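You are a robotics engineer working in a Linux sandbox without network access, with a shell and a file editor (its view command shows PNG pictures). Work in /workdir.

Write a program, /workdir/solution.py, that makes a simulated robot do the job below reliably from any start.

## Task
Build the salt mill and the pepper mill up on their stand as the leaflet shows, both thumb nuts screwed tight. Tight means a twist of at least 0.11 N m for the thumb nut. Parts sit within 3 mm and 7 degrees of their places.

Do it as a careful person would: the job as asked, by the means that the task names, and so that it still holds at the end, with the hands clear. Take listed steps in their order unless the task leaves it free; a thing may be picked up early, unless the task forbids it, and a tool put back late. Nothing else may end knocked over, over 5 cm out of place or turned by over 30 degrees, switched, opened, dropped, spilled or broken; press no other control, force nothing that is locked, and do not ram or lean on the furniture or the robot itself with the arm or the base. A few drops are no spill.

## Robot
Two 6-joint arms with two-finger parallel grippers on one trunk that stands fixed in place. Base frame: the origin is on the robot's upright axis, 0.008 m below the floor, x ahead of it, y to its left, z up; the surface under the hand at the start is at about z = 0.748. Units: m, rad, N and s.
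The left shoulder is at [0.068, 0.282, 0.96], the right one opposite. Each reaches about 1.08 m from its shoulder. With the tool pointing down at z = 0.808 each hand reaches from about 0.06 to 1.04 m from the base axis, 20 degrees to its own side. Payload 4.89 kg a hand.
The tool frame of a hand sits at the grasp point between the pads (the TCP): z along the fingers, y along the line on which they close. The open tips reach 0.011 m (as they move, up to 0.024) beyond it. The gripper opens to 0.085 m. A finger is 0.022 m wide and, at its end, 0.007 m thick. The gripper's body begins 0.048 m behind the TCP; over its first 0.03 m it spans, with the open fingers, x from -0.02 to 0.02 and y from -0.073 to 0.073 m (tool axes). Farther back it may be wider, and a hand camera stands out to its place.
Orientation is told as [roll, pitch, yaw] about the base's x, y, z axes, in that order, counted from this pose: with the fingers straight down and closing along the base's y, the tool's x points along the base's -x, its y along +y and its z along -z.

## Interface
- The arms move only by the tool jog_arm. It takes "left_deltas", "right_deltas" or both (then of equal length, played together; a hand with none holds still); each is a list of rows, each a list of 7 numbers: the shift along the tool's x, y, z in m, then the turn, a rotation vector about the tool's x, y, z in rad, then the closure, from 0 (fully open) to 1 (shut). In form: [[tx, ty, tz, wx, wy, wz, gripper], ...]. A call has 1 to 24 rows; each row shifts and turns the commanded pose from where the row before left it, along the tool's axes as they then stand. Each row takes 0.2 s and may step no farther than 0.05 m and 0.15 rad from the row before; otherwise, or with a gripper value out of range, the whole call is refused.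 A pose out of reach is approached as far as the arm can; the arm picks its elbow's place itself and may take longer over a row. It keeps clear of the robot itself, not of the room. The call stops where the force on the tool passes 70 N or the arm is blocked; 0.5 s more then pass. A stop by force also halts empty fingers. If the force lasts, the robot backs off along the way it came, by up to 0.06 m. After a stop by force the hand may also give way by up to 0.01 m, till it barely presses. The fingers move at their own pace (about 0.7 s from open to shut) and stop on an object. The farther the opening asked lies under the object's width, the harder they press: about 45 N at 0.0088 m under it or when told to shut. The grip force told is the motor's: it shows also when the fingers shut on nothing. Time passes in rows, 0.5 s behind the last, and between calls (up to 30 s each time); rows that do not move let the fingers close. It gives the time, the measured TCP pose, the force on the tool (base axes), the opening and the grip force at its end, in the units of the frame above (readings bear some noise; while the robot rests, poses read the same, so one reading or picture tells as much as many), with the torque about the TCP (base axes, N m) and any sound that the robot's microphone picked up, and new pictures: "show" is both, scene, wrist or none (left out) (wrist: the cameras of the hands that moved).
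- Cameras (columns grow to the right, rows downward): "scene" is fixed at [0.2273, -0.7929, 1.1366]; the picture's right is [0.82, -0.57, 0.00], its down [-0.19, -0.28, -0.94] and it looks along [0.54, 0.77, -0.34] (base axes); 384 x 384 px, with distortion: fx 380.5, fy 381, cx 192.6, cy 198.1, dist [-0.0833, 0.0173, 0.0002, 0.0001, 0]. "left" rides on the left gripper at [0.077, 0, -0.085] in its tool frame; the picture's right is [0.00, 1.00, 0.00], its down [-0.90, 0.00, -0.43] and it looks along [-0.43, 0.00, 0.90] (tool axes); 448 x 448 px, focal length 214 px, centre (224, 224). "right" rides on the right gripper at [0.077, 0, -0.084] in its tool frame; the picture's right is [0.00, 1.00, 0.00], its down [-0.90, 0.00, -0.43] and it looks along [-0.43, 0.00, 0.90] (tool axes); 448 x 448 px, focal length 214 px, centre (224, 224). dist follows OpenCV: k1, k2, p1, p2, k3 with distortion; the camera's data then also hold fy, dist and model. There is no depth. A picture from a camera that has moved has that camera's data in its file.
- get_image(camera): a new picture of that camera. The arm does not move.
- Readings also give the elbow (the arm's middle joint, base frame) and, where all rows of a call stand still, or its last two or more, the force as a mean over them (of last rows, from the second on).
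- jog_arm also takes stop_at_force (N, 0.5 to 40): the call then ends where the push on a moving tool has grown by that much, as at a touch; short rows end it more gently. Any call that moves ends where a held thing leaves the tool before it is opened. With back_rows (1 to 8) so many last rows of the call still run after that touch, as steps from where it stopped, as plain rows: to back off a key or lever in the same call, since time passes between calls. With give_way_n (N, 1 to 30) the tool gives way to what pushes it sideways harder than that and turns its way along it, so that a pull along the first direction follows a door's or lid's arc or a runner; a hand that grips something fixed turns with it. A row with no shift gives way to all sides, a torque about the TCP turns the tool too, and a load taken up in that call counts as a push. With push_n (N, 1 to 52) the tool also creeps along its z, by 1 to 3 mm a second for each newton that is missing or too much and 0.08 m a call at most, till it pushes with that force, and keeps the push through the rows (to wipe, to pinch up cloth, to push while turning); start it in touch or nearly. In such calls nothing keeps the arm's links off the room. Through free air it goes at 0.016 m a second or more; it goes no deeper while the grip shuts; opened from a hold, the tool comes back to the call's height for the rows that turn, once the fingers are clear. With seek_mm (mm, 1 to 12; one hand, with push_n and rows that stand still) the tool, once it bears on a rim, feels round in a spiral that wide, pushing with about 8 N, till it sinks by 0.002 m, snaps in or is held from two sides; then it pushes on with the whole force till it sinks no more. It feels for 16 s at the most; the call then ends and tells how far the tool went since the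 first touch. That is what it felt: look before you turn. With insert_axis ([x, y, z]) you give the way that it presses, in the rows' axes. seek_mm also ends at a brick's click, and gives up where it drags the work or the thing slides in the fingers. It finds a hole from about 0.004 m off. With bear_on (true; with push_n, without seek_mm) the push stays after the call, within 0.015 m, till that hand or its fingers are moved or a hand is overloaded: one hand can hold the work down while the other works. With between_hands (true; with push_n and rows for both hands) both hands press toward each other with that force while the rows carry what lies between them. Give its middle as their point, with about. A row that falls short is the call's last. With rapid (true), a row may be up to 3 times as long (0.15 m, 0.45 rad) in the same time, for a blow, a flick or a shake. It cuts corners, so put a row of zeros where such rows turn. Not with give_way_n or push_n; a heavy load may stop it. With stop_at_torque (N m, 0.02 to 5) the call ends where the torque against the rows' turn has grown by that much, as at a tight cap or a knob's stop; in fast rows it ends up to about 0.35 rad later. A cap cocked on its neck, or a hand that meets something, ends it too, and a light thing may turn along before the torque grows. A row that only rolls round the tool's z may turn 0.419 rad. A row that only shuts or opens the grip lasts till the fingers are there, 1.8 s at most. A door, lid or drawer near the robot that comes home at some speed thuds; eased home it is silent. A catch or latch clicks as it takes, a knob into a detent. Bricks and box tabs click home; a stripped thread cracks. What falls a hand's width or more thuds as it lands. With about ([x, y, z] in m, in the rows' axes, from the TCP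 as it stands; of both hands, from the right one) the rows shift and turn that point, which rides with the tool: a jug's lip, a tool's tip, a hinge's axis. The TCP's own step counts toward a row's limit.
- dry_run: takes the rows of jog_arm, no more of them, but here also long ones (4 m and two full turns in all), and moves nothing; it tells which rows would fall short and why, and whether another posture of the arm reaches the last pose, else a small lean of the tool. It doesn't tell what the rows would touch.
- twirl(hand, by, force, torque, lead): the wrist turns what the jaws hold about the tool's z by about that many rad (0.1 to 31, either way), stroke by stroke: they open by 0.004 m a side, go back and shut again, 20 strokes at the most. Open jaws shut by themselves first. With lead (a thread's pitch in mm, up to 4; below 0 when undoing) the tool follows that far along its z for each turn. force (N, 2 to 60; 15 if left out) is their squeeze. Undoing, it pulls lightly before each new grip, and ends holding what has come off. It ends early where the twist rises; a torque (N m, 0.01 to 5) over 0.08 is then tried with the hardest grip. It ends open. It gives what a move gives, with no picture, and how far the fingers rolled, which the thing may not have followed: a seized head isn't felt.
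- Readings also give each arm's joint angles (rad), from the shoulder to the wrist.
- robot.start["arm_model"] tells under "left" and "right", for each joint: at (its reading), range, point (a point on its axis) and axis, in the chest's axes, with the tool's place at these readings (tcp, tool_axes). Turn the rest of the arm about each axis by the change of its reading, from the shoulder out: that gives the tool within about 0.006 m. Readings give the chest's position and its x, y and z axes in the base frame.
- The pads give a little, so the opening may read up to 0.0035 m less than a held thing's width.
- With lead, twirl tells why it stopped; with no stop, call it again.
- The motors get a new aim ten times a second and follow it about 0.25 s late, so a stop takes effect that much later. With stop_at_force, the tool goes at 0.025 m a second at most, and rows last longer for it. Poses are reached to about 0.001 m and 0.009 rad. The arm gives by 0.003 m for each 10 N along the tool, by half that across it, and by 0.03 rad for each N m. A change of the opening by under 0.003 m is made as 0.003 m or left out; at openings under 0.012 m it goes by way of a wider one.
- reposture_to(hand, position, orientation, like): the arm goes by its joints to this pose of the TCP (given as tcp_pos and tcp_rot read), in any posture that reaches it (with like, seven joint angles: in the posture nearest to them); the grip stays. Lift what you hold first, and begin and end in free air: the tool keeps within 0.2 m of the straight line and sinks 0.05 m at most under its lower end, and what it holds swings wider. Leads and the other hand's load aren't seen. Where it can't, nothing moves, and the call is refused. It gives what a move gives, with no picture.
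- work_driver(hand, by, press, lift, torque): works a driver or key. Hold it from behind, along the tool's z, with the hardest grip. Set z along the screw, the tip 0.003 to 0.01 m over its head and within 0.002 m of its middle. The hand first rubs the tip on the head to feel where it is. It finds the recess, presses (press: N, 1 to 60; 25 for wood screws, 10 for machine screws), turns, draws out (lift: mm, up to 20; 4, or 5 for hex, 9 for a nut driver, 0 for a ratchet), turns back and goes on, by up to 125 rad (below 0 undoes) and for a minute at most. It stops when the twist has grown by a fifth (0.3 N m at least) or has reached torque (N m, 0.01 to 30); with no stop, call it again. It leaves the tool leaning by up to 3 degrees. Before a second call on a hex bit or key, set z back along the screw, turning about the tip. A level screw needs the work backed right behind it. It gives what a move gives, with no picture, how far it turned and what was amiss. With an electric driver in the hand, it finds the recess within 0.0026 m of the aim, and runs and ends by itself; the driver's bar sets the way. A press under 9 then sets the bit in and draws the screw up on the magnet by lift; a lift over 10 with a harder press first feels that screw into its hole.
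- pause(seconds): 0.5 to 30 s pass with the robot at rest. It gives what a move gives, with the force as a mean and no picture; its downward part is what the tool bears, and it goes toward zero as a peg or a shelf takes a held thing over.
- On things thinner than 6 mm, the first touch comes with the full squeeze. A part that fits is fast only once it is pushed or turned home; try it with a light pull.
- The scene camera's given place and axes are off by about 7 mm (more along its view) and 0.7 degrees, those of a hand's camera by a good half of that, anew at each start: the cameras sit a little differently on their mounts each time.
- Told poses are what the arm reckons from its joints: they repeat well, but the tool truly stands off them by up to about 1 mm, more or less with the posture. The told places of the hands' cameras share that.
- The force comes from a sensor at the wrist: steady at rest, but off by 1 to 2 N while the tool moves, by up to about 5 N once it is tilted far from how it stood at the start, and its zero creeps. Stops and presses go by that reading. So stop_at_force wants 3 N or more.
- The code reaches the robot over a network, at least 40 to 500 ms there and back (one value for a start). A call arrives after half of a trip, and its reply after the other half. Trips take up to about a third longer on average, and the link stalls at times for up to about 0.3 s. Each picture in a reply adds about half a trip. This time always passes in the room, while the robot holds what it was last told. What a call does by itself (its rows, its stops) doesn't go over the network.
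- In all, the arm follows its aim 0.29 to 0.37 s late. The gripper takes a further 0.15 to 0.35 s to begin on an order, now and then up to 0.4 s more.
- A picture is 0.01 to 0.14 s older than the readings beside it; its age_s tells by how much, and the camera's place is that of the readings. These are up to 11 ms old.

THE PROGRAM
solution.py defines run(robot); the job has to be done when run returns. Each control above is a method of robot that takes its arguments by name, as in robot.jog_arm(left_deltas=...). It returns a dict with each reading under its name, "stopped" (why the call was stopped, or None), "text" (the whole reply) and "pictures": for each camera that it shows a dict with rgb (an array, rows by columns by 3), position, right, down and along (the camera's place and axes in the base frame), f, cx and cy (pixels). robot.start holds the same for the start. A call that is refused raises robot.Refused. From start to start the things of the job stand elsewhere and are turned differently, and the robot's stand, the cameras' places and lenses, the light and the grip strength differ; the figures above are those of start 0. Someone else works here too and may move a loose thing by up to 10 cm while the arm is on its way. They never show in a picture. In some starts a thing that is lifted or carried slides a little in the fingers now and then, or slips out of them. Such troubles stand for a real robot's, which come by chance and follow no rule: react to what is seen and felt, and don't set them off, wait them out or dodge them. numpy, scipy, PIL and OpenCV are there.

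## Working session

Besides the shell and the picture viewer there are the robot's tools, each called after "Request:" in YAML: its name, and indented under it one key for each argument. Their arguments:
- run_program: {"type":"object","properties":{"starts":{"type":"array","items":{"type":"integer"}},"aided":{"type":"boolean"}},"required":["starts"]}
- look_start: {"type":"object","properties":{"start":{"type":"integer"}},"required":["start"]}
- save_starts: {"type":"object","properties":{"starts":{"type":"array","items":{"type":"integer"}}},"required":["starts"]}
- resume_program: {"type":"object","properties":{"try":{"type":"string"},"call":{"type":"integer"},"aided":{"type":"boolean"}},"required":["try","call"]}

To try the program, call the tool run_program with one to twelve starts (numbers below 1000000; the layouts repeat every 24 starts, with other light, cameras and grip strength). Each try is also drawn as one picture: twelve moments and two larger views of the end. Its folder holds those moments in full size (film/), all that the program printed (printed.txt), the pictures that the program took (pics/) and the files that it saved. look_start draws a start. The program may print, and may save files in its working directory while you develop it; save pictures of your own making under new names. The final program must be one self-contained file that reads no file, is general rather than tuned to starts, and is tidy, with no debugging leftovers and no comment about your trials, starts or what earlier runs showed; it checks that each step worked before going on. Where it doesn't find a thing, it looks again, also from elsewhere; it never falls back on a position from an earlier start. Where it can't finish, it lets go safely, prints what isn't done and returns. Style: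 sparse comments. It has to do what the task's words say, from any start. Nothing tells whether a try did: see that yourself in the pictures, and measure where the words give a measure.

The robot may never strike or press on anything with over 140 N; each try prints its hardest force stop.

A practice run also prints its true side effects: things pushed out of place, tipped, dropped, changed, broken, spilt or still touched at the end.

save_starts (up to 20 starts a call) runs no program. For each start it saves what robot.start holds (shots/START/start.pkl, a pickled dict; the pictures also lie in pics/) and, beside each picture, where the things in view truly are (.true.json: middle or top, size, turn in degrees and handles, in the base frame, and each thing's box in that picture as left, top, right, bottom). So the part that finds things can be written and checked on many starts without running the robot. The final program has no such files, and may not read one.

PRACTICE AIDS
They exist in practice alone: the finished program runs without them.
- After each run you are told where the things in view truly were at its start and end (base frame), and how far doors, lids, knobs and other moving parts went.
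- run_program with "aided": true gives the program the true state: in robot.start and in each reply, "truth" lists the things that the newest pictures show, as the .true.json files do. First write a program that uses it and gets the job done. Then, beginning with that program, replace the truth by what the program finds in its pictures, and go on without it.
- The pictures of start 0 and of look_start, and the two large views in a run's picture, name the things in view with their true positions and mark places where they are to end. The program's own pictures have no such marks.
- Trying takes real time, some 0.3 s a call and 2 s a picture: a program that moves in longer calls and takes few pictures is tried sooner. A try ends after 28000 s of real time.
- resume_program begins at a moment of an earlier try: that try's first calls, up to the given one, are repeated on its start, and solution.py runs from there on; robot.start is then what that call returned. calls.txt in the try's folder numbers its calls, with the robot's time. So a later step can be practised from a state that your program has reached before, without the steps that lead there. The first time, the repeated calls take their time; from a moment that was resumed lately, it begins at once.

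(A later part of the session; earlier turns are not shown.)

```bash
cd /workdir && cat src/h_job.py
```

```text
# ---------------------------------------------------------------- the job

TORQUE, LEAD, THREAD = .18, 1., 6.2 * MM
PRECEDENCE = dict(shaft=.5, ring=.3, spring=0, bush=.1, body=.45, guide=.25, head=.3, nut=.2)
LOOKALIKE = dict(nut='spring', spring='nut')
PECKS = [(0, 0), (1, 0), (-1, 0), (0, 1), (0, -1), (2, 0), (-2, 0), (1, 1), (-1, -1), (1, -1), (-1, 1), (0, 2), (0, -2)]


class Job:
    def __init__(self, robot):
        self.robot, self.arms = robot, [Arm(robot, name) for name in HANDS]
        self.room, self.active, self.done = None, self.arms[0], []
        self.stand_checked, self.fallen = False, None

    # looking

    def use(self, arm):
        for other in self.arms:
            if other is not arm and norm(other.tcp - other.rest) > .02:
                other.travel(self.room, other.rest, aimed(0))
        self.active = arm
        return arm

    def look(self, point, distance, leans, earlier=()):
        """A picture of the point from a side that the earlier pictures don't have, or None."""
        tools = np.vstack([turn(UP * YAWS[:, None]) @ aimed(0, lean) for lean in leans])
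        sight, options = unit([-.25, 0, 1]), []
        line = point - (tools @ sight)[:, None] * np.linspace(.03, distance, 8)[:, None]
        target = [part for part in self.room.things() if norm(level(part.middle - point)) < .01]
        appeal = -2. * (self.room.distance(line, target, False).min(1) < .01)
        appeal -= np.repeat(abs(np.array(leans) - leans[0]), len(YAWS))
        for view in earlier:
            appeal -= 3 * np.maximum(.9 - norm(tools @ sight - unit(point - view.place)), 0) ** 2 / .9
        for arm in self.arms:
            arm.closure = 0
            for extra in (0, .025, .05, .09, .14, .2):
                tcps = point - tools @ (LENS + sight * (distance + extra))
                merit = appeal - 12 * extra - .12 * abs(arm.rolls(tcps, tools) - arm.roll) - 1.2 * (arm is not self.active)
                merit[~arm.reaches(tcps, tools) | (arm.gap(self.room, tcps, tools) < .02)] = -np.inf
                options.append((merit.max(), arm, tcps[merit.argmax()], tools[merit.argmax()]))
        for merit, arm, tcp, tool in sorted(options, key=lambda option: -option[0]):
            way = merit > -np.inf and arm.way(self.room, tcp, tool)
            if way:
                self.use(arm).go(tcp, tool, *way)
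                return arm.picture()
        return None

    def look_round(self, point, distance, count):
        views = []
        for _ in range(count):
            views += filter(None, [self.look(point, distance, (.5, .3, .7, 0), views)])
        return views

    def scan(self, tiles, views):
        """Adds pictures until each of the tiles shows in three of them."""
        def counts():
            return sum(v.shows(v.project(tiles)) & (norm(tiles - v.place) < .5) for v in views) + 0 * tiles[:, 0]

        tries = np.zeros(len(tiles))
        for _ in range(24):
            wanting = np.flatnonzero((counts() < 3) & (tries < 3))
            if not len(wanting):
                break
            first = tiles[wanting[norm(tiles[wanting] - self.active.tcp).argmin()]]
            group = wanting[norm(tiles[wanting] - first) < .2]
            point = tiles[group].mean(0)
            tries[group] += 1
            views += filter(None, [self.look(point, .3, (0, -.25, .25, .5), best_views(views, point, 3))])
        return views

    def first_look(self, offset):
        views = []
        for arm in self.arms:
            arm.go(np.r_[arm.tcp[:2], max(arm.tcp[2], 1.04)], arm.tool)
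        for arm in self.arms:
            arm.go(arm.rest, aimed(0))
        for arm in self.arms:
            for x, y, lean in ((.55, .3, 0), (.68, .38, .05), (.7, .3, .35), (.7, .12, .4), (.69, .2, .1),
                               (.69, .03, .1), (.56, .08, .05)):
                arm.go(np.array([x - offset, (y - offset) * arm.side, 1.04]), aimed(0, lean))
                views.append(arm.picture())
            arm.go(arm.rest, aimed(0))
            align_to_fingers([view for view in views if view.mount is arm.mount])
        return views

    def survey(self, offset):
        views = self.first_look(offset)
        stand = spot_stand(views, TABLE_GUESS + STAND_TOP, 1.05)
        if stand is None:
            raise Trouble('the stand was not found')
        calibrate(views, stand, (12, 10, 8, 6, 4, 3))
        self.room = Room(views, stand)
        tiles = self.room.tiles(stand.top, .53, .04)
        self.scan(tiles[abs((tiles - stand.top) @ self.room.front) < .3], views)
        calibrate(views, stand, (4, 3, 2, 2))
        room = self.room = Room(views, stand)
        room.boards = spot_boards(views, room.table, stand)
        tiles = room.tiles(stand.top, WORK_WIDTH, .04)
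        for kinds in (('shaft', 'ring', 'bush', 'body', 'guide', 'head'), ('nut', 'spring'), ORDER):
            found = [part for kind in kinds if room.count(kind) < 2
                     for part in room.candidates(kind, views, tiles, 5) if part.rating > POSSIBLE]
            for part in sorted(found, key=lambda part: -part.rating - PRECEDENCE[part.kind]):
                self.enrol(part)
        for part in sorted(room.loose, key=lambda part: -part.height):
            if part.rating < (SURE if part.height > .05 else LIKELY):
                part.rating = 0
                self.inspect(part)
        for part in room.loose:
            for board in room.boards:
                if part.kind == 'shaft' and part.upright and board.distance(part.foot) < .01:
                    part.square = heading(board.yaw)
                    room.pins += [Slab(part.foot + UP * .01 + part.square * aside * room.scale, 0, (.005, .005))
                                  for aside in (-.066, 0, .066)]

    def refind_stand(self):
        room, stand = self.room, self.room.stand
        views = self.scan(room.tiles(stand.top, .2, .04), [])
        stand.settle(views, (6, 4, 3, 2))
        if stand.agreement(views) < .35:
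            stand = spot_stand(views, stand.top[2], stand.scale)
            if stand is None:
                raise Trouble('the stand was not found again')
            stand.settle(views, (10, 8, 6, 4, 3, 2))
        room.stand, self.stand_checked = stand, True
        room.mills = {mill: [room.home(part.kind, mill) for part in room.mills[mill]] for mill in MILLS}

    def enrol(self, part):
        fits = self.room.count(part.kind) < 2 and not self.room.taken(part)
        if fits:
            self.room.loose.append(part)
        return fits

    def identify(self, kind, views, spot):
        found = examine(kind, views, spot, self.room)
        if kind in LOOKALIKE and found.rating < 1:
            return max(found, examine(LOOKALIKE[kind], views, spot, self.room), key=lambda part: part.rating)
        return found

    def inspect(self, part):
        """Looks closely at a loose part; returns it as it is now, or None if it isn't there."""
        room, views, seen = self.room, [], part
        if part not in room.loose:
            return None
        for count in range(1, 5):
            view = self.look(seen.middle, .15 + part.height / 2, (.4, .2, .6, 0, -.3), views)
            if view is None:
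                break
            views.append(view)
            if count > 1:
                found = self.identify(seen.kind, views, seen.middle)
                steady = found.axis @ seen.axis > .999 and norm(found.middle - seen.middle) < .0012
                enough = count >= 2 + part.misses + (part.kind == 'nut' or not found.upright)
                seen = found if found.rating > LIKELY else part
                if found.rating < POSSIBLE and count > 2 or found.rating > SURE and steady and enough:
                    break
        room.loose.remove(part)
        if seen.kind != part.kind and room.count(seen.kind) == 2:
            for rival in [rival for rival in room.loose if rival.kind == seen.kind]:
                self.inspect(rival)
        if seen is part or not self.enrol(seen) or seen.kind != part.kind:
            return None
        if norm(seen.middle - part.middle) < .005:
            seen.square, seen.misses = part.square, part.misses
        return seen

    def seek(self, kind, spot):
        """Looks for a missing part in ever wider circles, then among parts taken for something else."""
        room, views, known = self.room, [], self.room.count(kind)
        for radius in (.16, .35, 1.2):
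            tiles = room.tiles(spot, radius, .04)
            for part in room.candidates(kind, self.scan(tiles, views), tiles, 4):
                if part.rating > (.4 if radius < 1 else POSSIBLE) and self.enrol(part):
                    self.inspect(part)
                if room.count(kind) > known:
                    return True
        room.mistaken = []
        for part in [part for part in room.loose if part.rating < SURE or part.kind == LOOKALIKE.get(kind)]:
            self.inspect(part)
        return room.count(kind) > known

    def find(self, kind, mill):
        """The part for this mill, freshly measured."""
        room, spot = self.room, self.room.stand.top
        stale = list(room.loose)
        for _ in range(8):
            if room.count(kind) < 2:
                stale = list(room.loose)
                if not self.seek(kind, spot):
                    raise Missing(f'a {kind} was not found')
                continue
            parts = [part for part in room.loose if part.kind == kind]
            if len(TINTS[kind]) > 1:
                part = max(parts, key=lambda part: part.tint[0] - part.tint[2])
            else:
                part = min(parts, key=lambda part: norm(part.middle - self.active.tcp) + part.misses)
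            if part not in stale:
                return part
            self.inspect(part)
            spot = part.middle
        raise Trouble(f'the {kind} could not be told from the other one')

    def on_mill(self, kind, mill):
        """A part of this kind that sits upright at any height on the mill, or None."""
        home = self.room.home(kind, mill)
        views = self.look_round(home.middle, .18 + home.height / 2, 3)
        heights = np.arange(0, min(entry_height(self.room, home, mill), .03) + MM, MM)
        part = max((home.moved(UP * height).rate(views) for height in heights), key=lambda part: part.rating)
        return part if part.settle(views, (3, 2)).rate(views).rating > (.55 if kind == 'ring' else .4) else None

    # handling

    def pick(self, part, grasp):
        room, arm = self.room, self.use(grasp.arm)
        top = max(thing.hull()[:, 2].max() for thing in room.things() if norm(level(thing.middle - part.middle)) < .01)
        hover = grasp.tcp + UP * (top + .02 - (grasp.tcp[2] + finger_points(0, 0) @ grasp.tool[2]).min())
        arm.closure = 1 - grasp.spread / FULL_OPEN
        part.misses += 1
        arm.travel(room, hover, grasp.tool)
        arm.trim(hover, grasp.tool)
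        distinct = part.upright or part.kind not in LOOKALIKE
        if distinct and part.misses == 1 and part.moved(0).rate([arm.picture()]).rating < .5 * part.rating:
            raise Trouble(f'the {part.kind} is not where it was seen')
        room.failed_grasps.append(grasp)
        if arm.lower(grasp.tcp[2], .02, 5) > .002:
            arm.shift(hover - arm.tcp)
            raise Obstructed(f'the fingers met something on their way to the {part.kind}')
        arm.trim(grasp.tcp, grasp.tool)
        arm.open_to(0)
        width = arm.width
        if abs(width - grasp.width) > .003:
            arm.open_to(grasp.spread)
            arm.shift(hover - arm.tcp)
            raise Trouble(f'the fingers closed to {width / MM:.0f} mm, which is not the width of the {part.kind}')
        room.failed_grasps.clear()
        held = part.moved(-arm.tcp @ arm.tool, arm.tool.T)
        arm.held = held.at(held.middle * [1, 0, 1], held.axis * [1, 0, 1])
        arm.held.misses, arm.grip, room.in_hand = 0, width, [part]
        room.loose.remove(part)
        arm.shift(UP * max(.025, top - part.hull()[:, 2].max() + part.height * (top > room.table + .13)), .012)

    def let_go(self, arm, rise):
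        arm.held, self.room.in_hand = None, []
        arm.open_to(arm.width + .012)
        arm.shift(UP * rise, .03)

    def put_down(self, arm):
        room = self.room
        setting_of = partial(table_setting, room, arm, arm.held, arm.width, free_spots(room, self.arms))
        pose = setting_of()[0] or setting_of(choosy=False)[0]
        if pose is None:
            raise Trouble(f'there is no place to set the {arm.held.kind} down')
        tcp, tool = pose
        arm.travel(room, tcp + UP * (room.uncharted() - room.table + HEADROOM), tool)
        arm.trim(np.r_[tcp[:2], arm.tcp[2]], tool)
        arm.feel_down([(tcp[2] + .012, .005), (tcp[2] - .004, GRAIN)])
        room.loose.append(arm.load())
        self.let_go(arm, .05)

    def restand(self, part):
        """Stands a part upright where both hands can get at it; tells whether a hand could take it."""
        room, options = self.room, []
        spots = free_spots(room, self.arms, [part])
        ends = (1, -1) if part.kind in REVERSIBLE else (1,)
        room.loose.remove(part)
        for twin in (part.at(part.middle, part.axis * end) for end in ends):
            room.loose.append(twin)
            found = grasps(room, self.arms, twin, np.r_[LEANS, -LEANS[1:]])
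            room.loose.remove(twin)
            for grasp in found:
                if not options or grasp.merit > max(option[0] for option in options):
                    merit = table_setting(room, grasp.arm, grasp.held, grasp.width, spots)[1]
                    options.append((grasp.merit + merit, twin, grasp))
        room.loose.append(part)
        merit, twin, grasp = max(options + [(-np.inf, None, None)], key=lambda option: option[0])
        if merit == -np.inf:
            return False
        part.axis = twin.axis
        self.pick(part, grasp)
        self.put_down(grasp.arm)
        return True

    def make_room(self, part):
        """Moves aside the nearest loose part that may be in the hand's way."""
        part.misses += 1
        gaps = {other: other.distance(part.hull()).min() - other.height / 2 for other in self.room.loose if other is not part}
        nearest = min(gaps, key=gaps.get, default=None)
        nearest = nearest and gaps[nearest] < .02 and self.inspect(nearest)
        if not (nearest and self.restand(nearest)):
            raise Trouble(f'no hand can get at the {part.kind}')

    def yaws(self, held):
        """The turns of the hand at which the held part fits."""
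        if held.square is None:
            return YAWS
        x, y, _ = swing(TOOL_DOWN @ held.axis, UP) @ TOOL_DOWN @ held.square
        return self.room.stand.yaw - np.arctan2(y, x) + np.arange(4) * np.pi / 2

    def direct_grasp(self, part, mill, under=()):
        _, _, floor, leans = HOLDS[part.kind]
        straight_on = part.kind == 'nut' or part.kind == 'shaft' and part.square is None
        found = grasps(self.room, self.arms, part, (0,) if straight_on else leans, floor * MM * part.scale, straight_on, under)
        return next((grasp for grasp in found if clears_palm(self.room, grasp.held, mill) and
                     mill_setting(self.room, grasp.arm, grasp.held, grasp.width, mill, self.yaws(grasp.held))), None)

    def check_hold(self, arm):
        """Looks whether the stand is in its place and how far the part has slid down in the fingers."""
        view, load = arm.picture(), arm.load()
        slides = np.arange(-2, 24, .5) * MM
        ratings = np.array([load.moved(-UP * slide).rate([view]).rating for slide in slides])
        slide = slides[ratings.argmax()] * (ratings.max() > ratings[slides < 2.2 * MM].max() + .2)
        arm.held = arm.held.moved(-slide * arm.tool[2])
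        view.hidden = view.hand | view.cover([part.hull() for part in self.room.things() + [load]], 2)
        checked, self.stand_checked = self.stand_checked, False
        if not checked and self.room.stand.agreement([view]) < .25:
            raise Misplaced('the stand is not where it was')
        return slide

    def feel_square(self, arm, home, pose):
        """Finds the turn at which a shaft's socket goes over the peg, by trying turn after turn."""
        tcp, tool = pose
        sense, fitting = np.sign(arm.rolls(tcp, tool @ turn(UP * .1)) - arm.roll) * np.sign(arm.roll + 1e-9), []
        for step in range(24):
            turned = turn(UP * sense * step * .09) @ tool
            arm.go(home.middle - turned @ arm.held.middle + UP * .0105, turned)
            arm.trim(home.middle - turned @ arm.held.middle + UP * .0105, turned, arm.held.foot)
            if not arm.feel_down([(tcp[2] + .0025, GRAIN)]):
                fitting.append(step)
            elif fitting and fitting[0] > 0:
                break
            else:
                fitting = []
            arm.shift(UP * (tcp[2] + .0105 - arm.tcp[2]))
        arm.shift(UP * (tcp[2] + .03 - arm.tcp[2]))
        if not fitting:
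            raise Misplaced('the shaft found no peg')
        arm.held.square = heading(self.room.stand.yaw) @ turn(UP * sense * np.mean(fitting) * .09) @ tool

    def insert(self, arm, mill):
        room, kind = self.room, arm.held.kind
        home = room.home(kind, mill)
        entry = entry_height(room, home, mill)
        pose = mill_setting(room, arm, arm.held, arm.width, mill, self.yaws(arm.held))
        if pose is None:
            raise Trouble(f'the {mill} mill is out of reach')
        tcp, tool = pose
        arm.travel(room, tcp + UP * (entry + HEADROOM), tool)
        slide = self.check_hold(arm)
        if slide and kind == 'nut':
            raise Trouble('the nut has slid in the fingers')
        tcp = tcp + UP * slide
        if kind == 'shaft' and arm.held.square is None:
            self.feel_square(arm, home, (tcp, tool))
            return self.insert(arm, mill)
        hover = arm.tcp[2]
        if arm.feel_down([(tcp[2] + entry + .007, .005)]):
            arm.shift(UP * (hover - arm.tcp[2]), .01)
            raise Trouble(f'the {kind} hangs too low in the fingers')
        goal = tcp[2] + THREAD * room.scale * (kind == 'nut')
        for peck in PECKS:
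            aside = GRAIN * (peck[0] * np.cross(tool[:, 1], UP) + peck[1] * tool[:, 1])
            arm.trim(np.r_[(tcp + aside)[:2], arm.tcp[2]], tool, arm.held.foot)
            if not arm.feel_down([(tcp[2] + entry - .005, .002), (goal + .008, .02), (goal - .008, .002)]):
                break
            if arm.tcp[2] - goal < .003:
                return None
            arm.shift(UP * .003)
        arm.shift(UP * (hover - arm.tcp[2]), .01)
        raise Misplaced(f'the {kind} did not go on')

    def tighten(self, arm):
        """Screws the nut down; one that jams before it has run down is undone and lifted off."""
        rolled, tight = 0, False
        for _ in range(7):
            arm.call('twirl', hand=arm.name, by=20, force=15, torque=TORQUE, lead=LEAD)
            rolled += abs(arm.reply['fingers rolled'])
            tight = 'torque' in (arm.stopped or '')
            if tight:
                break
        if tight and rolled / (2 * np.pi) * LEAD * MM > THREAD / 2:
            return
        for _ in range(int(tight) * 2):
            arm.call('twirl', hand=arm.name, by=-rolled / 2 - 2, force=40, lead=-LEAD)
        arm.open_to(0)
        arm.shift(UP * .03, .002, stop_at_force=8)
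        raise Trouble('the nut jammed' if tight else 'the nut did not come tight')

    def mount(self, part, grasp, mill):
        room, arm = self.room, grasp.arm
        self.pick(part, grasp)
        self.insert(arm, mill)
        if part.kind == 'nut':
            self.tighten(arm)
        home = room.home(part.kind, mill)
        top = max(thing.hull()[:, 2].max() for thing in room.mills[mill] + [home])
        room.mills[mill].append(home)
        self.let_go(arm, top + .018 - (arm.tcp[2] + finger_points(0, 0) @ arm.tool[2]).min())
        if part.kind != 'spring' and home.moved(0).rate([arm.picture()]).rating < .2 and not self.on_mill(part.kind, mill):
            room.mills[mill].remove(home)
            if self.seek(part.kind, home.middle):
                raise Trouble(f'the {part.kind} did not stay on the mill')
            room.mills[mill].append(home)

    def fit(self, kind, mill):
        """One go at a part; tells whether it is now in its place."""
        room = self.room
        if self.fallen is not None:
            return self.retrieve(kind, mill)
        part = self.find(kind, mill)
        if part.misses > 3:
            room.loose.remove(part)
            room.mistaken.append(part)
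            raise Trouble(f'what looked like a {kind} cannot be picked up')
        grasp = self.direct_grasp(part, mill) if part.upright else None
        if grasp:
            self.mount(part, grasp, mill)
        elif not self.restand(part):
            self.make_room(part)
        return grasp is not None

    def retrieve(self, kind, mill):
        """Looks for a part that fell; tells whether it is now in its place."""
        room, spot, self.fallen = self.room, self.fallen, None
        home = room.home(kind, mill)
        over_mill = norm(level(spot - home.middle)) < .02
        part = over_mill and kind != 'spring' and self.on_mill(kind, mill)
        if not part:
            if self.seek(kind, spot):
                return False
            # A spring is hard to see on its shaft; the bush will feel whether it is there.
            part = home if over_mill and kind == 'spring' else self.on_mill(kind, mill)
        if not part:
            raise Missing(f'the fallen {kind} was not found')
        if kind not in ('shaft', 'nut') and norm(part.middle - home.middle) < .003:
            room.mills[mill].append(home)
            return True
        room.loose.append(part)
        grasp = self.direct_grasp(part, mill, room.mills[mill])
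        try:
            if grasp is None:
                raise Trouble(f'no hand can get at the {kind} on the mill')
            self.mount(part, grasp, mill)
        finally:
            if part in room.loose:
                room.loose.remove(part)
                self.fallen = spot
        return True

    def recover(self, trouble):
        room, arm = self.room, self.active
        if arm.held and isinstance(trouble, Slipped):
            self.fallen = arm.load().middle
            self.let_go(arm, 0)
        if arm.held:
            self.put_down(arm)
        if isinstance(trouble, Misplaced):
            self.refind_stand()
        if isinstance(trouble, Obstructed):
            for part in [part for part in room.loose if norm(level(part.middle - arm.tcp)) < .18]:
                if not self.inspect(part) and room.count(part.kind) < 2:
                    self.seek(part.kind, part.middle)

    def persist(self, kind, mill):
        trouble, patience = None, 16
        while patience > 0:
            try:
                self.recover(trouble)
                trouble = None
                if self.fit(kind, mill):
                    return
            except Trouble as error:
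                trouble = error
                print(f'{mill} {kind}: {trouble}')
            patience -= 5 if isinstance(trouble, Missing) else 1
        raise Trouble(f'the {kind} of the {mill} mill could not be fitted')

    def build(self):
        if not any(attempt(self.survey, offset) for offset in (0, .03, .06)):
            raise Trouble('the work place could not be made out')
        for kind in ORDER:
            for mill in MILLS:
                self.persist(kind, mill)
                self.done.append((kind, mill))

    def withdraw(self):
        """Sets down whatever is still held and parks both hands."""
        arm = self.active
        if arm.held and not attempt(self.put_down, arm):
            attempt(arm.lower, self.room.table, .005)
            attempt(self.let_go, arm, .1)
        if self.room:
            attempt(self.use, None)


def attempt(step, *arguments):
    try:
        step(*arguments)
    except Trouble as trouble:
        print('Trouble:', trouble)
        return False
    return True


def run(robot):
    job = Job(robot)
    attempt(job.build)
    job.withdraw()
    missing = [f'{mill} {kind}' for kind in ORDER for mill in MILLS if (kind, mill) not in job.done]
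    print('Not done: ' + ', '.join(missing) if missing else 'Both mills are built and their nuts are tight.')
```

```bash
cd /workdir && cat src/a_geom.py src/b_view.py src/c_room.py
```

```text
import copy
from collections import namedtuple
from functools import partial

import cv2
import numpy as np
from scipy import ndimage
from scipy.spatial.transform import Rotation

MM = 1e-3
UP = np.array([0., 0., 1.])
YAWS = np.arange(24) * np.pi / 12
HANDS = ('left', 'right')
TOOL_DOWN = np.diag([-1., 1., -1.])


class Trouble(Exception):
    """A step that did not work out."""


class Slipped(Trouble):
    """The part is not in the fingers."""


class Missing(Trouble):
    """A part is nowhere to be seen."""


class Obstructed(Trouble):
    """Something is where nothing was known to be."""


class Misplaced(Trouble):
    """The stand is not where it was."""


# ---------------------------------------------------------------- geometry

def norm(v):
    return np.linalg.norm(v, axis=-1)


def unit(v):
    v = np.asarray(v, float)
    return v / np.maximum(norm(v), 1e-12)[..., None]


def dot(a, b):
    return (a * b).sum(-1)


def turn(vector):
    return Rotation.from_rotvec(vector).as_matrix()


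def turn_vector(matrix):
    return Rotation.from_matrix(matrix).as_rotvec()


def swing(a, b):
    """The shortest rotation from direction a to direction b."""
    axis = np.cross(a, b)
    if norm(axis) < 1e-9:
        return np.eye(3) if a @ b > 0 else turn(across(a)[0] * np.pi)
    return turn(unit(axis) * np.arctan2(norm(axis), a @ b))


def across(axis):
    u = unit(np.cross(UP if abs(axis[2]) < .995 else [0., 1., 0.], axis))
    return u, np.cross(axis, u)


def heading(angle):
    return np.stack([np.cos(angle), np.sin(angle), np.zeros_like(angle)], -1)


def wrap(angle, period=2 * np.pi):
    return (angle + period / 2) % period - period / 2


def level(v):
    return v * [1., 1., 0.]


def aimed(yaw, lean=0.):
    """Tool axes with the fingers leaning towards the heading yaw."""
    return turn(UP * yaw) @ turn([0., -lean, 0.]) @ TOOL_DOWN


# ---------------------------------------------------------------- gripper

FULL_OPEN = .0853
LENS = np.array([.077, 0., -.085])


def tip_reach(width):
    """How far the finger tips stand beyond the TCP at this opening."""
    return np.sqrt(.0571 ** 2 - (width / 2 - .0049) ** 2) - .0325


def gripper_blocks(width):
    """Corner points of the convex blocks that make up the gripper, in tool axes."""
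    h, tip = width / 2 / MM, tip_reach(width) / MM
    bend = .59 - np.arcsin((h - 4.9) / 57.1)
    knee = (30.6 + 33 * np.cos(bend), -83 + 33 * np.sin(bend))
    inner, outer = (h + 8, tip - 44), (h + 25, tip - 50)

    def bar(*ends):
        return [(y + 6.5 * np.cos(a), z + 6.5 * np.sin(a))
                for y, z in ends for a in np.arange(8) * np.pi / 4]

    shapes = [(11, [(y, z) for y in (h, h + 7) for z in (tip - 2, tip - 38)]),
              (8, [(y, z) for y in (h + 7, h + 14) for z in (tip - 7, tip - 45)]),
              (19, bar((12.7, -77), inner)), (9, bar(inner, outer)), (14, bar(outer, knee)),
              (15, [(0, -49), (18, -49), (32, -62), (42, -84), (0, -84)])]
    return [np.array([(x, side * y, z) for x in (-half, half) for y, z in shape]) * MM
            for half, shape in shapes for side in (-1, 1)]


# ---------------------------------------------------------------- pictures

def sample(image, uv):
    flat = np.asarray(uv, np.float32).reshape(-1, uv.shape[-2], 2)
    out = cv2.remap(image, flat, None, cv2.INTER_LINEAR, borderMode=cv2.BORDER_REPLICATE)
    return out.reshape(uv.shape[:-1] + image.shape[2:])


def blur(image, sigma):
    return cv2.GaussianBlur(image, (0, 0), sigma)


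def stress_hue(change, colour):
    """Weighs a change of hue more than one of shade."""
    along = colour / (norm(colour)[..., None] + 1e-3)
    return 2.5 * change - 1.5 * dot(change, along)[..., None] * along


def slopes(image):
    """Colour gradients along columns and rows, in units of a barely clear edge."""
    floor = 3.5 + .035 * norm(image)[..., None]
    return [stress_hue(d, image) / floor for d in np.gradient(image, axis=(1, 0))]


def grain_of(dx, dy):
    """Edge direction per pixel as a doubled angle; its length nears 1 on clear edges."""
    xx, yy = dot(dx, dx), dot(dy, dy)
    return np.stack([xx - yy, 2 * dot(dx, dy)], -1) / (xx + yy + 1)[..., None]


def tint_of(colour):
    """Log brightness, warmth (red over blue) and redness (red over green)."""
    c = np.log(colour + 6)
    return np.stack([c.mean(-1), c[..., 0] - c[..., 2], c[..., 0] - c[..., 1]], -1)


class Mount:
    """How a hand camera truly sits against its told place, in its own axes."""

    def __init__(self):
        self.shift, self.twist, self.grey = np.zeros(3), np.zeros(3), np.zeros(3)


class View:
    """A hand camera's picture with the pose of the hand that took it."""

    def __init__(self, picture, mount, tcp, tool, width):
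        self.rgb, self.mount = np.asarray(picture['rgb']), mount
        self.tcp, self.tool, self.width = tcp, tool, width
        self.f, self.middle = picture['f'], np.array([picture['cx'], picture['cy']]) - .5
        self.told_place = np.array(picture['position'], float)
        self.told_axes = turn(turn_vector(np.array([picture[k] for k in ('right', 'down', 'along')]).T))
        self.image = blur(self.rgb.astype(np.float32), .6)
        self.update()

    def update(self):
        self.place = self.told_place + self.told_axes @ self.mount.shift
        self.axes = self.told_axes @ turn(self.mount.twist)
        self.hand = self.cover([self.tcp + b @ self.tool.T for b in gripper_blocks(self.width)], 2)
        self.hidden, self.grains = self.hand, {}

    def project(self, points):
        local = (points - self.place) @ self.axes
        return self.middle + self.f * local[..., :2] / np.maximum(local[..., 2:], .005)

    def ray(self, uv):
        flat = (np.asarray(uv, float) - self.middle) / self.f
        return unit(np.concatenate([flat, np.ones_like(flat[..., :1])], -1) @ self.axes.T)

    def cover(self, blocks, margin=0):
        mask = np.zeros(self.rgb.shape[:2], np.uint8)
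        for block in blocks:
            hull = cv2.convexHull(np.round(self.project(block) * 4).astype(np.int32))
            cv2.fillConvexPoly(mask, hull, 1, shift=2)
        return cv2.dilate(mask, np.ones((2 * margin + 1,) * 2, np.uint8)) > 0

    def shows(self, uv):
        size = np.array(self.rgb.shape[1::-1])
        at = np.clip(np.round(uv), 0, size - 1).astype(int)
        return ((at > 1) & (at < size - 2)).all(-1) & ~self.hidden[at[..., 1], at[..., 0]]

    def tint(self, uv):
        return tint_of(sample(self.image, uv))

    def grain(self, sigma=0):
        if sigma not in self.grains:
            if sigma:
                self.grains[sigma] = blur(self.grain(), sigma) * np.float32(np.hypot(1, sigma / 1.5))
            else:
                self.grains[0] = grain_of(*slopes(blur(self.image, .5))) * ~self.hidden[..., None]
        return self.grains[sigma]

    def trace(self, points, tangents):
        uv = self.project(points)
        along = unit(self.project(points + tangents * 1e-4) - uv)
        return uv, np.stack([along[..., 1], -along[..., 0]], -1)

    def agreement(self, points, tangents, sigma=0):
        """How well the picture's edges run along these, and which of them are in sight."""
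        uv, normal = self.trace(points, tangents)
        return dot(sample(self.grain(sigma), uv), doubled(normal)), self.shows(uv)

    def match(self, points, tangents, reach, spread=1.):
        """Nearest clear edges: pixels per metre of each point, offset in pixels, trust."""
        uv, normal = self.trace(points, tangents)
        steps = np.arange(-reach - 1.5, reach + 1.51, .5)
        line = uv[:, None] + steps[:, None] * normal[:, None]
        aside = spread * normal[:, None, ::-1] * [1, -1]
        strip = sum(sample(self.image, line + k * aside) for k in (-1.5, -.5, .5, 1.5)) / 4
        edge = norm(stress_hue(strip[:, 2:] - strip[:, :-2], strip[:, 1:-1]))
        edge /= 3.5 + .035 * norm(strip.mean(1))[:, None]
        before, here, after = edge[:, :-2], edge[:, 1:-1], edge[:, 2:]
        merit = here * (here >= before) * (here > after) / (here + 3)
        best = np.argmax(merit * np.exp(-(steps[2:-2] / reach) ** 2), 1)
        at = np.arange(len(uv)), best
        a, b, c = before[at], here[at], after[at]
        offset = steps[2:-2][best] + np.clip(.25 * (c - a) / np.maximum(2 * b - a - c, 1e-6), -.5, .5)
        trust = (merit[at] > 0) * b * b / (b * b + 1) * self.shows(uv + offset[:, None] * normal)
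        depth = np.maximum((points - self.place) @ self.axes[:, 2], .005)
        slope = np.c_[self.f * normal, -dot(normal, uv - self.middle)] @ self.axes.T
        return slope / depth[:, None], offset, trust * self.shows(uv)


def doubled(normal):
    x, y = normal[..., 0], normal[..., 1]
    return np.stack([x * x - y * y, 2 * x * y], -1)


def robust_step(rows, offsets, trust, stiffness, strain, tolerance):
    """Least squares that shrugs off outliers; each unknown is also drawn back by its strain."""
    step, prior = np.zeros(rows.shape[1]), np.square(stiffness)
    for widen in (4, 2, 1, 1):
        weight = trust / (1 + ((offsets - rows @ step) / (widen * tolerance)) ** 2) ** 2
        weighted = rows.T * weight
        step = np.linalg.solve(weighted @ rows + np.diag(prior), weighted @ offsets - prior * strain)
    return step


def dashes(lines, spacing):
    """Points and tangents along straight lines."""
    points, tangents = [], []
    for a, b in np.array(lines, float):
        n = max(1, round(norm(b - a) / spacing))
        points += [a + (b - a) * (i + .5) / n for i in range(n)]
        tangents += [unit(b - a)] * n
    return np.array(points), np.array(tangents)


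def frame_lines(x, y, half_x, half_y, z, cut):
    """A level rectangle's sides, anticlockwise, less their ends."""
    a, b = half_x - cut, half_y - cut
    sides = [(-a, -half_y, a, -half_y), (half_x, -b, half_x, b),
             (a, half_y, -a, half_y), (-half_x, b, -half_x, -b)]
    return [[(x + s[0], y + s[1], z), (x + s[2], y + s[3], z)] for s in sides]


# ---------------------------------------------------------------- stand, boards, leaflet

TABLE_GUESS = .745
PEG_OFFSET, PEG_TOP, SEAT, STAND_TOP, BOARD_TOP = (v * MM for v in (49.4, 25.2, 18., 20.2, 11.4))
BOARD_HALF = np.array([109.5, 114.]) * MM
LEAFLET_SIZE, LEAFLET_SLANT = (.42, .297), 1.05
ROOM_YAWS, SEEN_WIDTH = np.arange(-.7, .7, .025), .7

FINGER_EDGES = dashes([[(a[0] * MM, side * a[1] * MM, a[2] * MM) for a in line] for side in (-1, 1) for line in (
    [(-11.05, 42.85, -23), (-11.05, 42.85, 4)], [(11.35, 43.95, -23), (11.35, 43.95, 4)],
    [(-5, 42.75, 11.1), (5, 42.75, 11.1)], [(9.7, 44.3, 9.6), (9.8, 47.7, 9.7)],
    [(8.15, 55.25, -22), (8.15, 55.25, -5)], [(17.5, 21, -59), (17.5, 30, -48.6)],
    [(11.45, 8, -49.05), (11.45, 13, -49.05)], [(11.4, .7, -51), (11.4, 5.7, -49.6)])], 1.5 * MM)
STAND_RIM = dashes(np.array(frame_lines(0, 0, 95, 55.05, 0, 15)) * MM, 6 * MM)
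STAND_FOOT = dashes(np.array(frame_lines(0, 0, 95, 55.05, -16, 15)) * MM, 12 * MM)
STAND_MARKS = dashes(np.vstack([frame_lines(x, *rest) for x in (-49.4, 49.4) for rest in (
    (-41.7, 24.9, 7.8, .9, 2), (0, 3.87, 3.87, 4.8, 1.3))]) * MM, 3.4 * MM)


class Slab:
    """A box that stands on the table, given by the middle of its top."""

    def __init__(self, top, yaw, half, scale=1.):
        self.top, self.yaw, self.half, self.scale = np.array(top, float), yaw, np.array(half), scale

    def to_base(self, points):
        return self.top + self.scale * np.asarray(points) @ turn(UP * self.yaw).T

    def distance(self, points):
        beyond = (points - self.top) @ turn(UP * self.yaw)
        beyond[..., :2] = np.abs(beyond[..., :2]) - self.half * self.scale
        return norm(np.maximum(beyond, 0)) + np.minimum(beyond.max(-1), 0)

    def placed(self, edges, eye=None, facing=0):
        """Edges in the base frame; with facing, only sides turned to (1) or from (-1) the eye."""
        points, tangents = self.to_base(edges[0]), edges[1] @ turn(UP * self.yaw).T
        if not facing:
            return points, tangents
        keep = facing * dot(np.cross(tangents, UP), unit(eye - points)) > .03
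        return points[keep], tangents[keep]

    def edges(self, eye, fine):
        return self.placed(dashes(frame_lines(0, 0, *self.half, -MM, .01), .008), eye, -1)

    def settle(self, views, reaches):
        for reach in reaches:
            found = []
            for view in views:
                points, tangents = self.edges(view.place, reach < 5)
                slope, offset, trust = view.match(points, tangents, reach)
                found.append(np.c_[slope[:, :2], dot(slope, np.cross(UP, points - self.top)), offset, trust])
            found = np.vstack(found)
            step = robust_step(found[:, :3], found[:, 3], found[:, 4], [100, 100, 10], 0, reach / 3)
            self.top[:2] += step[:2]
            self.yaw += step[2]

    def agreement(self, views):
        fit, seen = np.hstack([v.agreement(*self.edges(v.place, True)) for v in views])
        return (fit * seen).sum() / max(seen.sum(), 25)


class Stand(Slab):
    def __init__(self, top, yaw, scale):
        super().__init__(top, yaw, (.095, .055), scale)

    def edges(self, eye, fine):
        sets = [self.placed(STAND_RIM, eye, -1), self.placed(STAND_FOOT, eye, 1)]
        return tuple(map(np.vstack, zip(*sets + [self.placed(STAND_MARKS)] * fine)))

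    def seat(self, mill):
        return self.to_base([PEG_OFFSET * (-1 if mill == 'salt' else 1), 0, SEAT - STAND_TOP])

    def labels(self):
        return [Slab(self.to_base([x, -.0417, .02]), self.yaw, (.025, .008), self.scale) for x in (-PEG_OFFSET, PEG_OFFSET)]


class Leaflet(Slab):
    """The leaning leaflet and the room behind it, given by the middle of its foot."""

    def __init__(self, foot, yaw):
        super().__init__(foot, yaw, (LEAFLET_SIZE[0] / 2, 0))
        self.rise = np.array([0, np.cos(LEAFLET_SLANT), np.sin(LEAFLET_SLANT)])

    def edges(self, eye, fine):
        end, side = np.array([self.half[0], 0, 0]), self.rise * LEAFLET_SIZE[1]
        return self.placed(dashes([(-end, end), (end, end + side), (-end, side - end)], .008))

    def distance(self, points):
        local = (points - self.top) @ turn(UP * self.yaw)
        beside = np.abs(local[..., 0]) - self.half[0]
        before = np.maximum(local @ [0, -self.rise[2], self.rise[1]],
                            local[..., 2] - self.rise[2] * LEAFLET_SIZE[1])
        return np.maximum(beside, before) - .004


class Plan:
    """The pictures laid over each other on a level plane; columns run along x, rows along y."""

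    def __init__(self, views, height, step):
        self.origin, self.step = np.array([.3, -.8, height]), step
        self.size = round(1.05 / step), round(1.7 / step)
        self.views = views

    def layers(self):
        for view in self.views:
            lens = np.array([[view.f, 0, view.middle[0]], [0, view.f, view.middle[1]], [0, 0, 1]])
            warp = lens @ view.axes.T @ np.c_[np.eye(3)[:, :2] * self.step, self.origin - view.place]
            flags = cv2.INTER_LINEAR | cv2.WARP_INVERSE_MAP
            seen = cv2.warpPerspective(np.float32(~view.hidden), warp, self.size, flags=flags) > .99
            away = self.points() - view.place
            seen &= (away @ view.axes[:, 2] > .02) & (norm(away) < -2 * away[..., 2])
            yield view, cv2.warpPerspective(view.image, warp, self.size, flags=flags), seen

    def points(self):
        rows, columns = np.mgrid[:self.size[1], :self.size[0]]
        return self.origin + self.step * np.stack([columns, rows, 0 * rows], -1)

    def greyness(self):
        """Near 0 on wood, near 1 on colourless things."""
        total, count = 0, 1e-3
        for view, image, seen in self.layers():
            if seen.any():
                warmth = tint_of(image)[..., 1]
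                wood = np.percentile(warmth[seen], 70)
                grey = min(np.median(tint_of(view.image[view.hand])[:, 1]), wood - .3)
                total, count = total + seen * np.clip((wood - warmth) / (wood - grey), 0, 1), count + seen
        return np.float32(total / count)

    def grain(self):
        total, count = 0, .5
        for _, image, seen in self.layers():
            seen = ndimage.binary_erosion(seen)[..., None]
            total, count = total + seen * np.array(slopes(image)), count + seen
        return np.float32(grain_of(*(total / count)))

    def stencil(self, yaw, radius):
        """Coordinates of a filter's cells along and across the heading yaw."""
        n = round(radius / self.step)
        y, x = np.mgrid[-n:n + 1, -n:n + 1] * self.step
        return x * np.cos(yaw) + y * np.sin(yaw), y * np.cos(yaw) - x * np.sin(yaw)

    def peaks(self, response, yaws, count=1, apart=.2):
        """The places and yaws where response(yaw) is highest."""
        stack = np.array([response(yaw) for yaw in yaws])
        best, points, found = stack.max(0), self.points(), []
        for _ in range(count):
            at = np.unravel_index(best.argmax(), best.shape)
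            found.append((best[at], points[at], yaws[stack[(slice(None), *at)].argmax()]))
            best[norm(points - points[at]) < apart] = -1
        return found


def filtered(image, *masks):
    """The mean under the first mask less the mean of the means under the others."""
    kernel = masks[0] / masks[0].sum() - sum(m / m.sum() for m in masks[1:]) / max(len(masks) - 1, 1)
    return cv2.filter2D(image, -1, np.float32(kernel), borderType=cv2.BORDER_CONSTANT)


def spot_stand(views, height, scale):
    plan = Plan(views, height, .004)
    grey = plan.greyness()

    def response(yaw):
        u, v = plan.stencil(yaw, .15)
        beyond = np.maximum(abs(u) - .095 * scale, abs(v) - .055 * scale)
        return filtered(grey, beyond < 0, (beyond > 0) & (beyond < .02))

    score, top, yaw = plan.peaks(response, np.arange(0, np.pi, .06))[0]
    if score < .5:
        return None
    stand = Stand(top, yaw, scale)
    label = np.array([(x, y, 0) for x in np.linspace(-.07, -.03, 6) for y in (-.047, -.042, -.037)])
    votes = 0
    for view in views:
        uv = view.project(stand.to_base(np.array([label, -label])))
        if view.shows(uv).all():
            votes += view.tint(uv)[..., 0].mean(1) @ [1, -1]
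    stand.yaw += np.pi * (votes < 0)
    return stand if votes else None


def spot_boards(views, table, stand):
    plan = Plan(views, table + BOARD_TOP * stand.scale, .003)
    grain, half = blur(plan.grain(), .7), BOARD_HALF * stand.scale
    beside = stand.distance(plan.points()) > .09

    def response(yaw):
        u, v = np.abs(plan.stencil(yaw, .19))
        along = np.float32(grain @ [np.cos(2 * yaw), np.sin(2 * yaw)])
        return beside * filtered(along, (abs(u - half[0]) < .002) & (v < half[1]),
                                 (abs(v - half[1]) < .002) & (u < half[0])) / 2

    found, boards = [], []
    for score, top, yaw in plan.peaks(response, np.arange(0, np.pi, .025), 8, .04):
        board = Slab(top, yaw, BOARD_HALF, stand.scale)
        board.settle(views, (3, 2, 2))
        found.append((score + board.agreement(views), board))
    for score, board in sorted(found, key=lambda pair: -pair[0]):
        if score > .45 and all(other.distance(board.top) > .09 for other in boards):
            boards.append(board)
    return boards[:2]


def spot_leaflet(plan, grey, stand):
    half = LEAFLET_SIZE[0] / 2

    def foot(yaw):
        u, v = plan.stencil(yaw, .27)
        row = (v > 0) & (v < .024)
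        return near * filtered(grey, row & (abs(u) < half), row & (abs(abs(u) - half - .02) < .02),
                               (v < 0) & (v > -.016) & (abs(u) < half))

    near = norm(plan.points() - stand.top) < .38
    leaflets = [Leaflet(middle, yaw) for _, middle, yaw in plan.peaks(foot, ROOM_YAWS - np.pi / 2, 4, .025)]
    for leaflet in leaflets:
        leaflet.settle(plan.views, (8, 5, 3, 3))
    leaflet = max(leaflets, key=lambda leaflet: leaflet.agreement(plan.views))
    if leaflet.agreement(plan.views) < .3:
        raise Trouble('the leaflet was not found')
    return leaflet


def table_edge(distances, grey, nearest, farthest):
    """How sharply, and at what distance, wood gives way to wall."""
    count = round((farthest - nearest) / .01)
    band = np.clip((distances - nearest) / .01, -1, count).astype(int) + 1
    mean = (np.bincount(band, grey, count + 2) / np.maximum(np.bincount(band, minlength=count + 2), 1))[1:-1]
    rise = mean[2:] - mean[:-2]
    return rise.max(), nearest + .01 * (1 + rise.argmax())


def spot_walls(plan, grey, middle):
    """The corner of the back wall and the left wall, and the back wall's outward normal."""
    points, grey, edges = plan.points()[::2, ::2] - middle, grey[::2, ::2], []
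    for front in -heading(ROOM_YAWS):
        beside = abs(abs(points @ np.cross(front, UP)) - .45) < .15
        edges.append((*table_edge(-points[beside] @ front, grey[beside], .08, .4), front))
    _, back, front = max(edges, key=lambda edge: edge[0])
    before = abs(points @ front + back - .35) < .25
    sharpness, side = table_edge(points[before] @ np.cross(front, UP), grey[before], .6, 1.1)
    return middle - front * back + np.cross(front, UP) * (side if sharpness > .2 else SEEN_WIDTH), front


def align_to_fingers(views):
    """Finds roughly where a camera sits from how it sees its own open fingers."""
    view, mount = views[0], views[0].mount
    points, tangents = view.tcp + FINGER_EDGES[0] @ view.tool.T, FINGER_EDGES[1] @ view.tool.T
    wanted = doubled(view.trace(points, tangents)[1])
    grain = grain_of(*slopes(np.mean([v.image for v in views], 0)))
    shift = np.zeros(3)
    for step, span, sigma in ((1.2 * MM, 14, 2.5), (.4 * MM, 5, 1)):
        shifts = shift + step * np.mgrid[(slice(-span, span + 1),) * 3].reshape(3, -1).T
        seen = sample(blur(grain, sigma), view.project(points - (shifts @ view.axes.T)[:, None]))
        shift = shifts[dot(seen, wanted).sum(1).argmax()]
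    mount.shift = mount.shift + shift
    for view in views:
        view.update()


def calibrate(views, stand, reaches):
    """Fits the stand's pose and size and the cameras' mounts to pictures taken with open fingers."""
    mounts = list(dict.fromkeys(v.mount for v in views))
    stiffness = np.r_[[1] * 5, ([100] * 3 + [100] * 3 + [1400] * 3) * len(mounts)]
    drift = np.zeros((len(mounts), 3))
    for reach in reaches:
        found = []
        for view in views:
            k = mounts.index(view.mount)
            points, tangents = stand.edges(view.place, reach < 5)
            fingers = view.tcp + FINGER_EDGES[0] @ view.tool.T, FINGER_EDGES[1] @ view.tool.T
            on_stand = view.match(points - drift[k], tangents, reach)
            view.hidden = np.zeros_like(view.hand)
            for at, (slope, offset, trust), fixed in ((points, on_stand, 1), (fingers[0], view.match(*fingers, 3), 0)):
                rows = np.zeros((len(at), len(stiffness)))
                arm = at - stand.top
                rows[:, :5] = fixed * np.c_[slope, dot(slope, np.cross(UP, arm)), dot(slope, arm)]
                rows[:, 5 + 9 * k:14 + 9 * k] = np.c_[
                    -slope @ view.axes, np.cross(slope, at - view.place) @ view.axes, -fixed * slope]
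                found.append(np.c_[rows, offset, trust * (1 if fixed else .3)])
        found = np.vstack(found)
        strain = np.r_[np.zeros(5), np.ravel([[m.shift, m.twist, d] for m, d in zip(mounts, drift)])]
        step = robust_step(found[:, :-2], found[:, -2], found[:, -1], stiffness, strain, reach / 3)
        stand.top, stand.yaw, stand.scale = stand.top + step[:3], stand.yaw + step[3], stand.scale * (1 + step[4])
        for mount, moved, change in zip(mounts, drift, step[5:].reshape(-1, 3, 3)):
            mount.shift, mount.twist = mount.shift + change[0], mount.twist + change[1]
            moved += change[2]
        for view in views:
            view.update()
    slate = stand.to_base([(x, y, 0) for x in (-.015, 0, .015) for y in (-.03, 0, .03)])
    for mount in mounts:
        seen = [v.tint(v.project(slate))[v.shows(v.project(slate))] for v in views if v.mount is mount]
        mount.grey = np.median(np.vstack(seen), 0)
```

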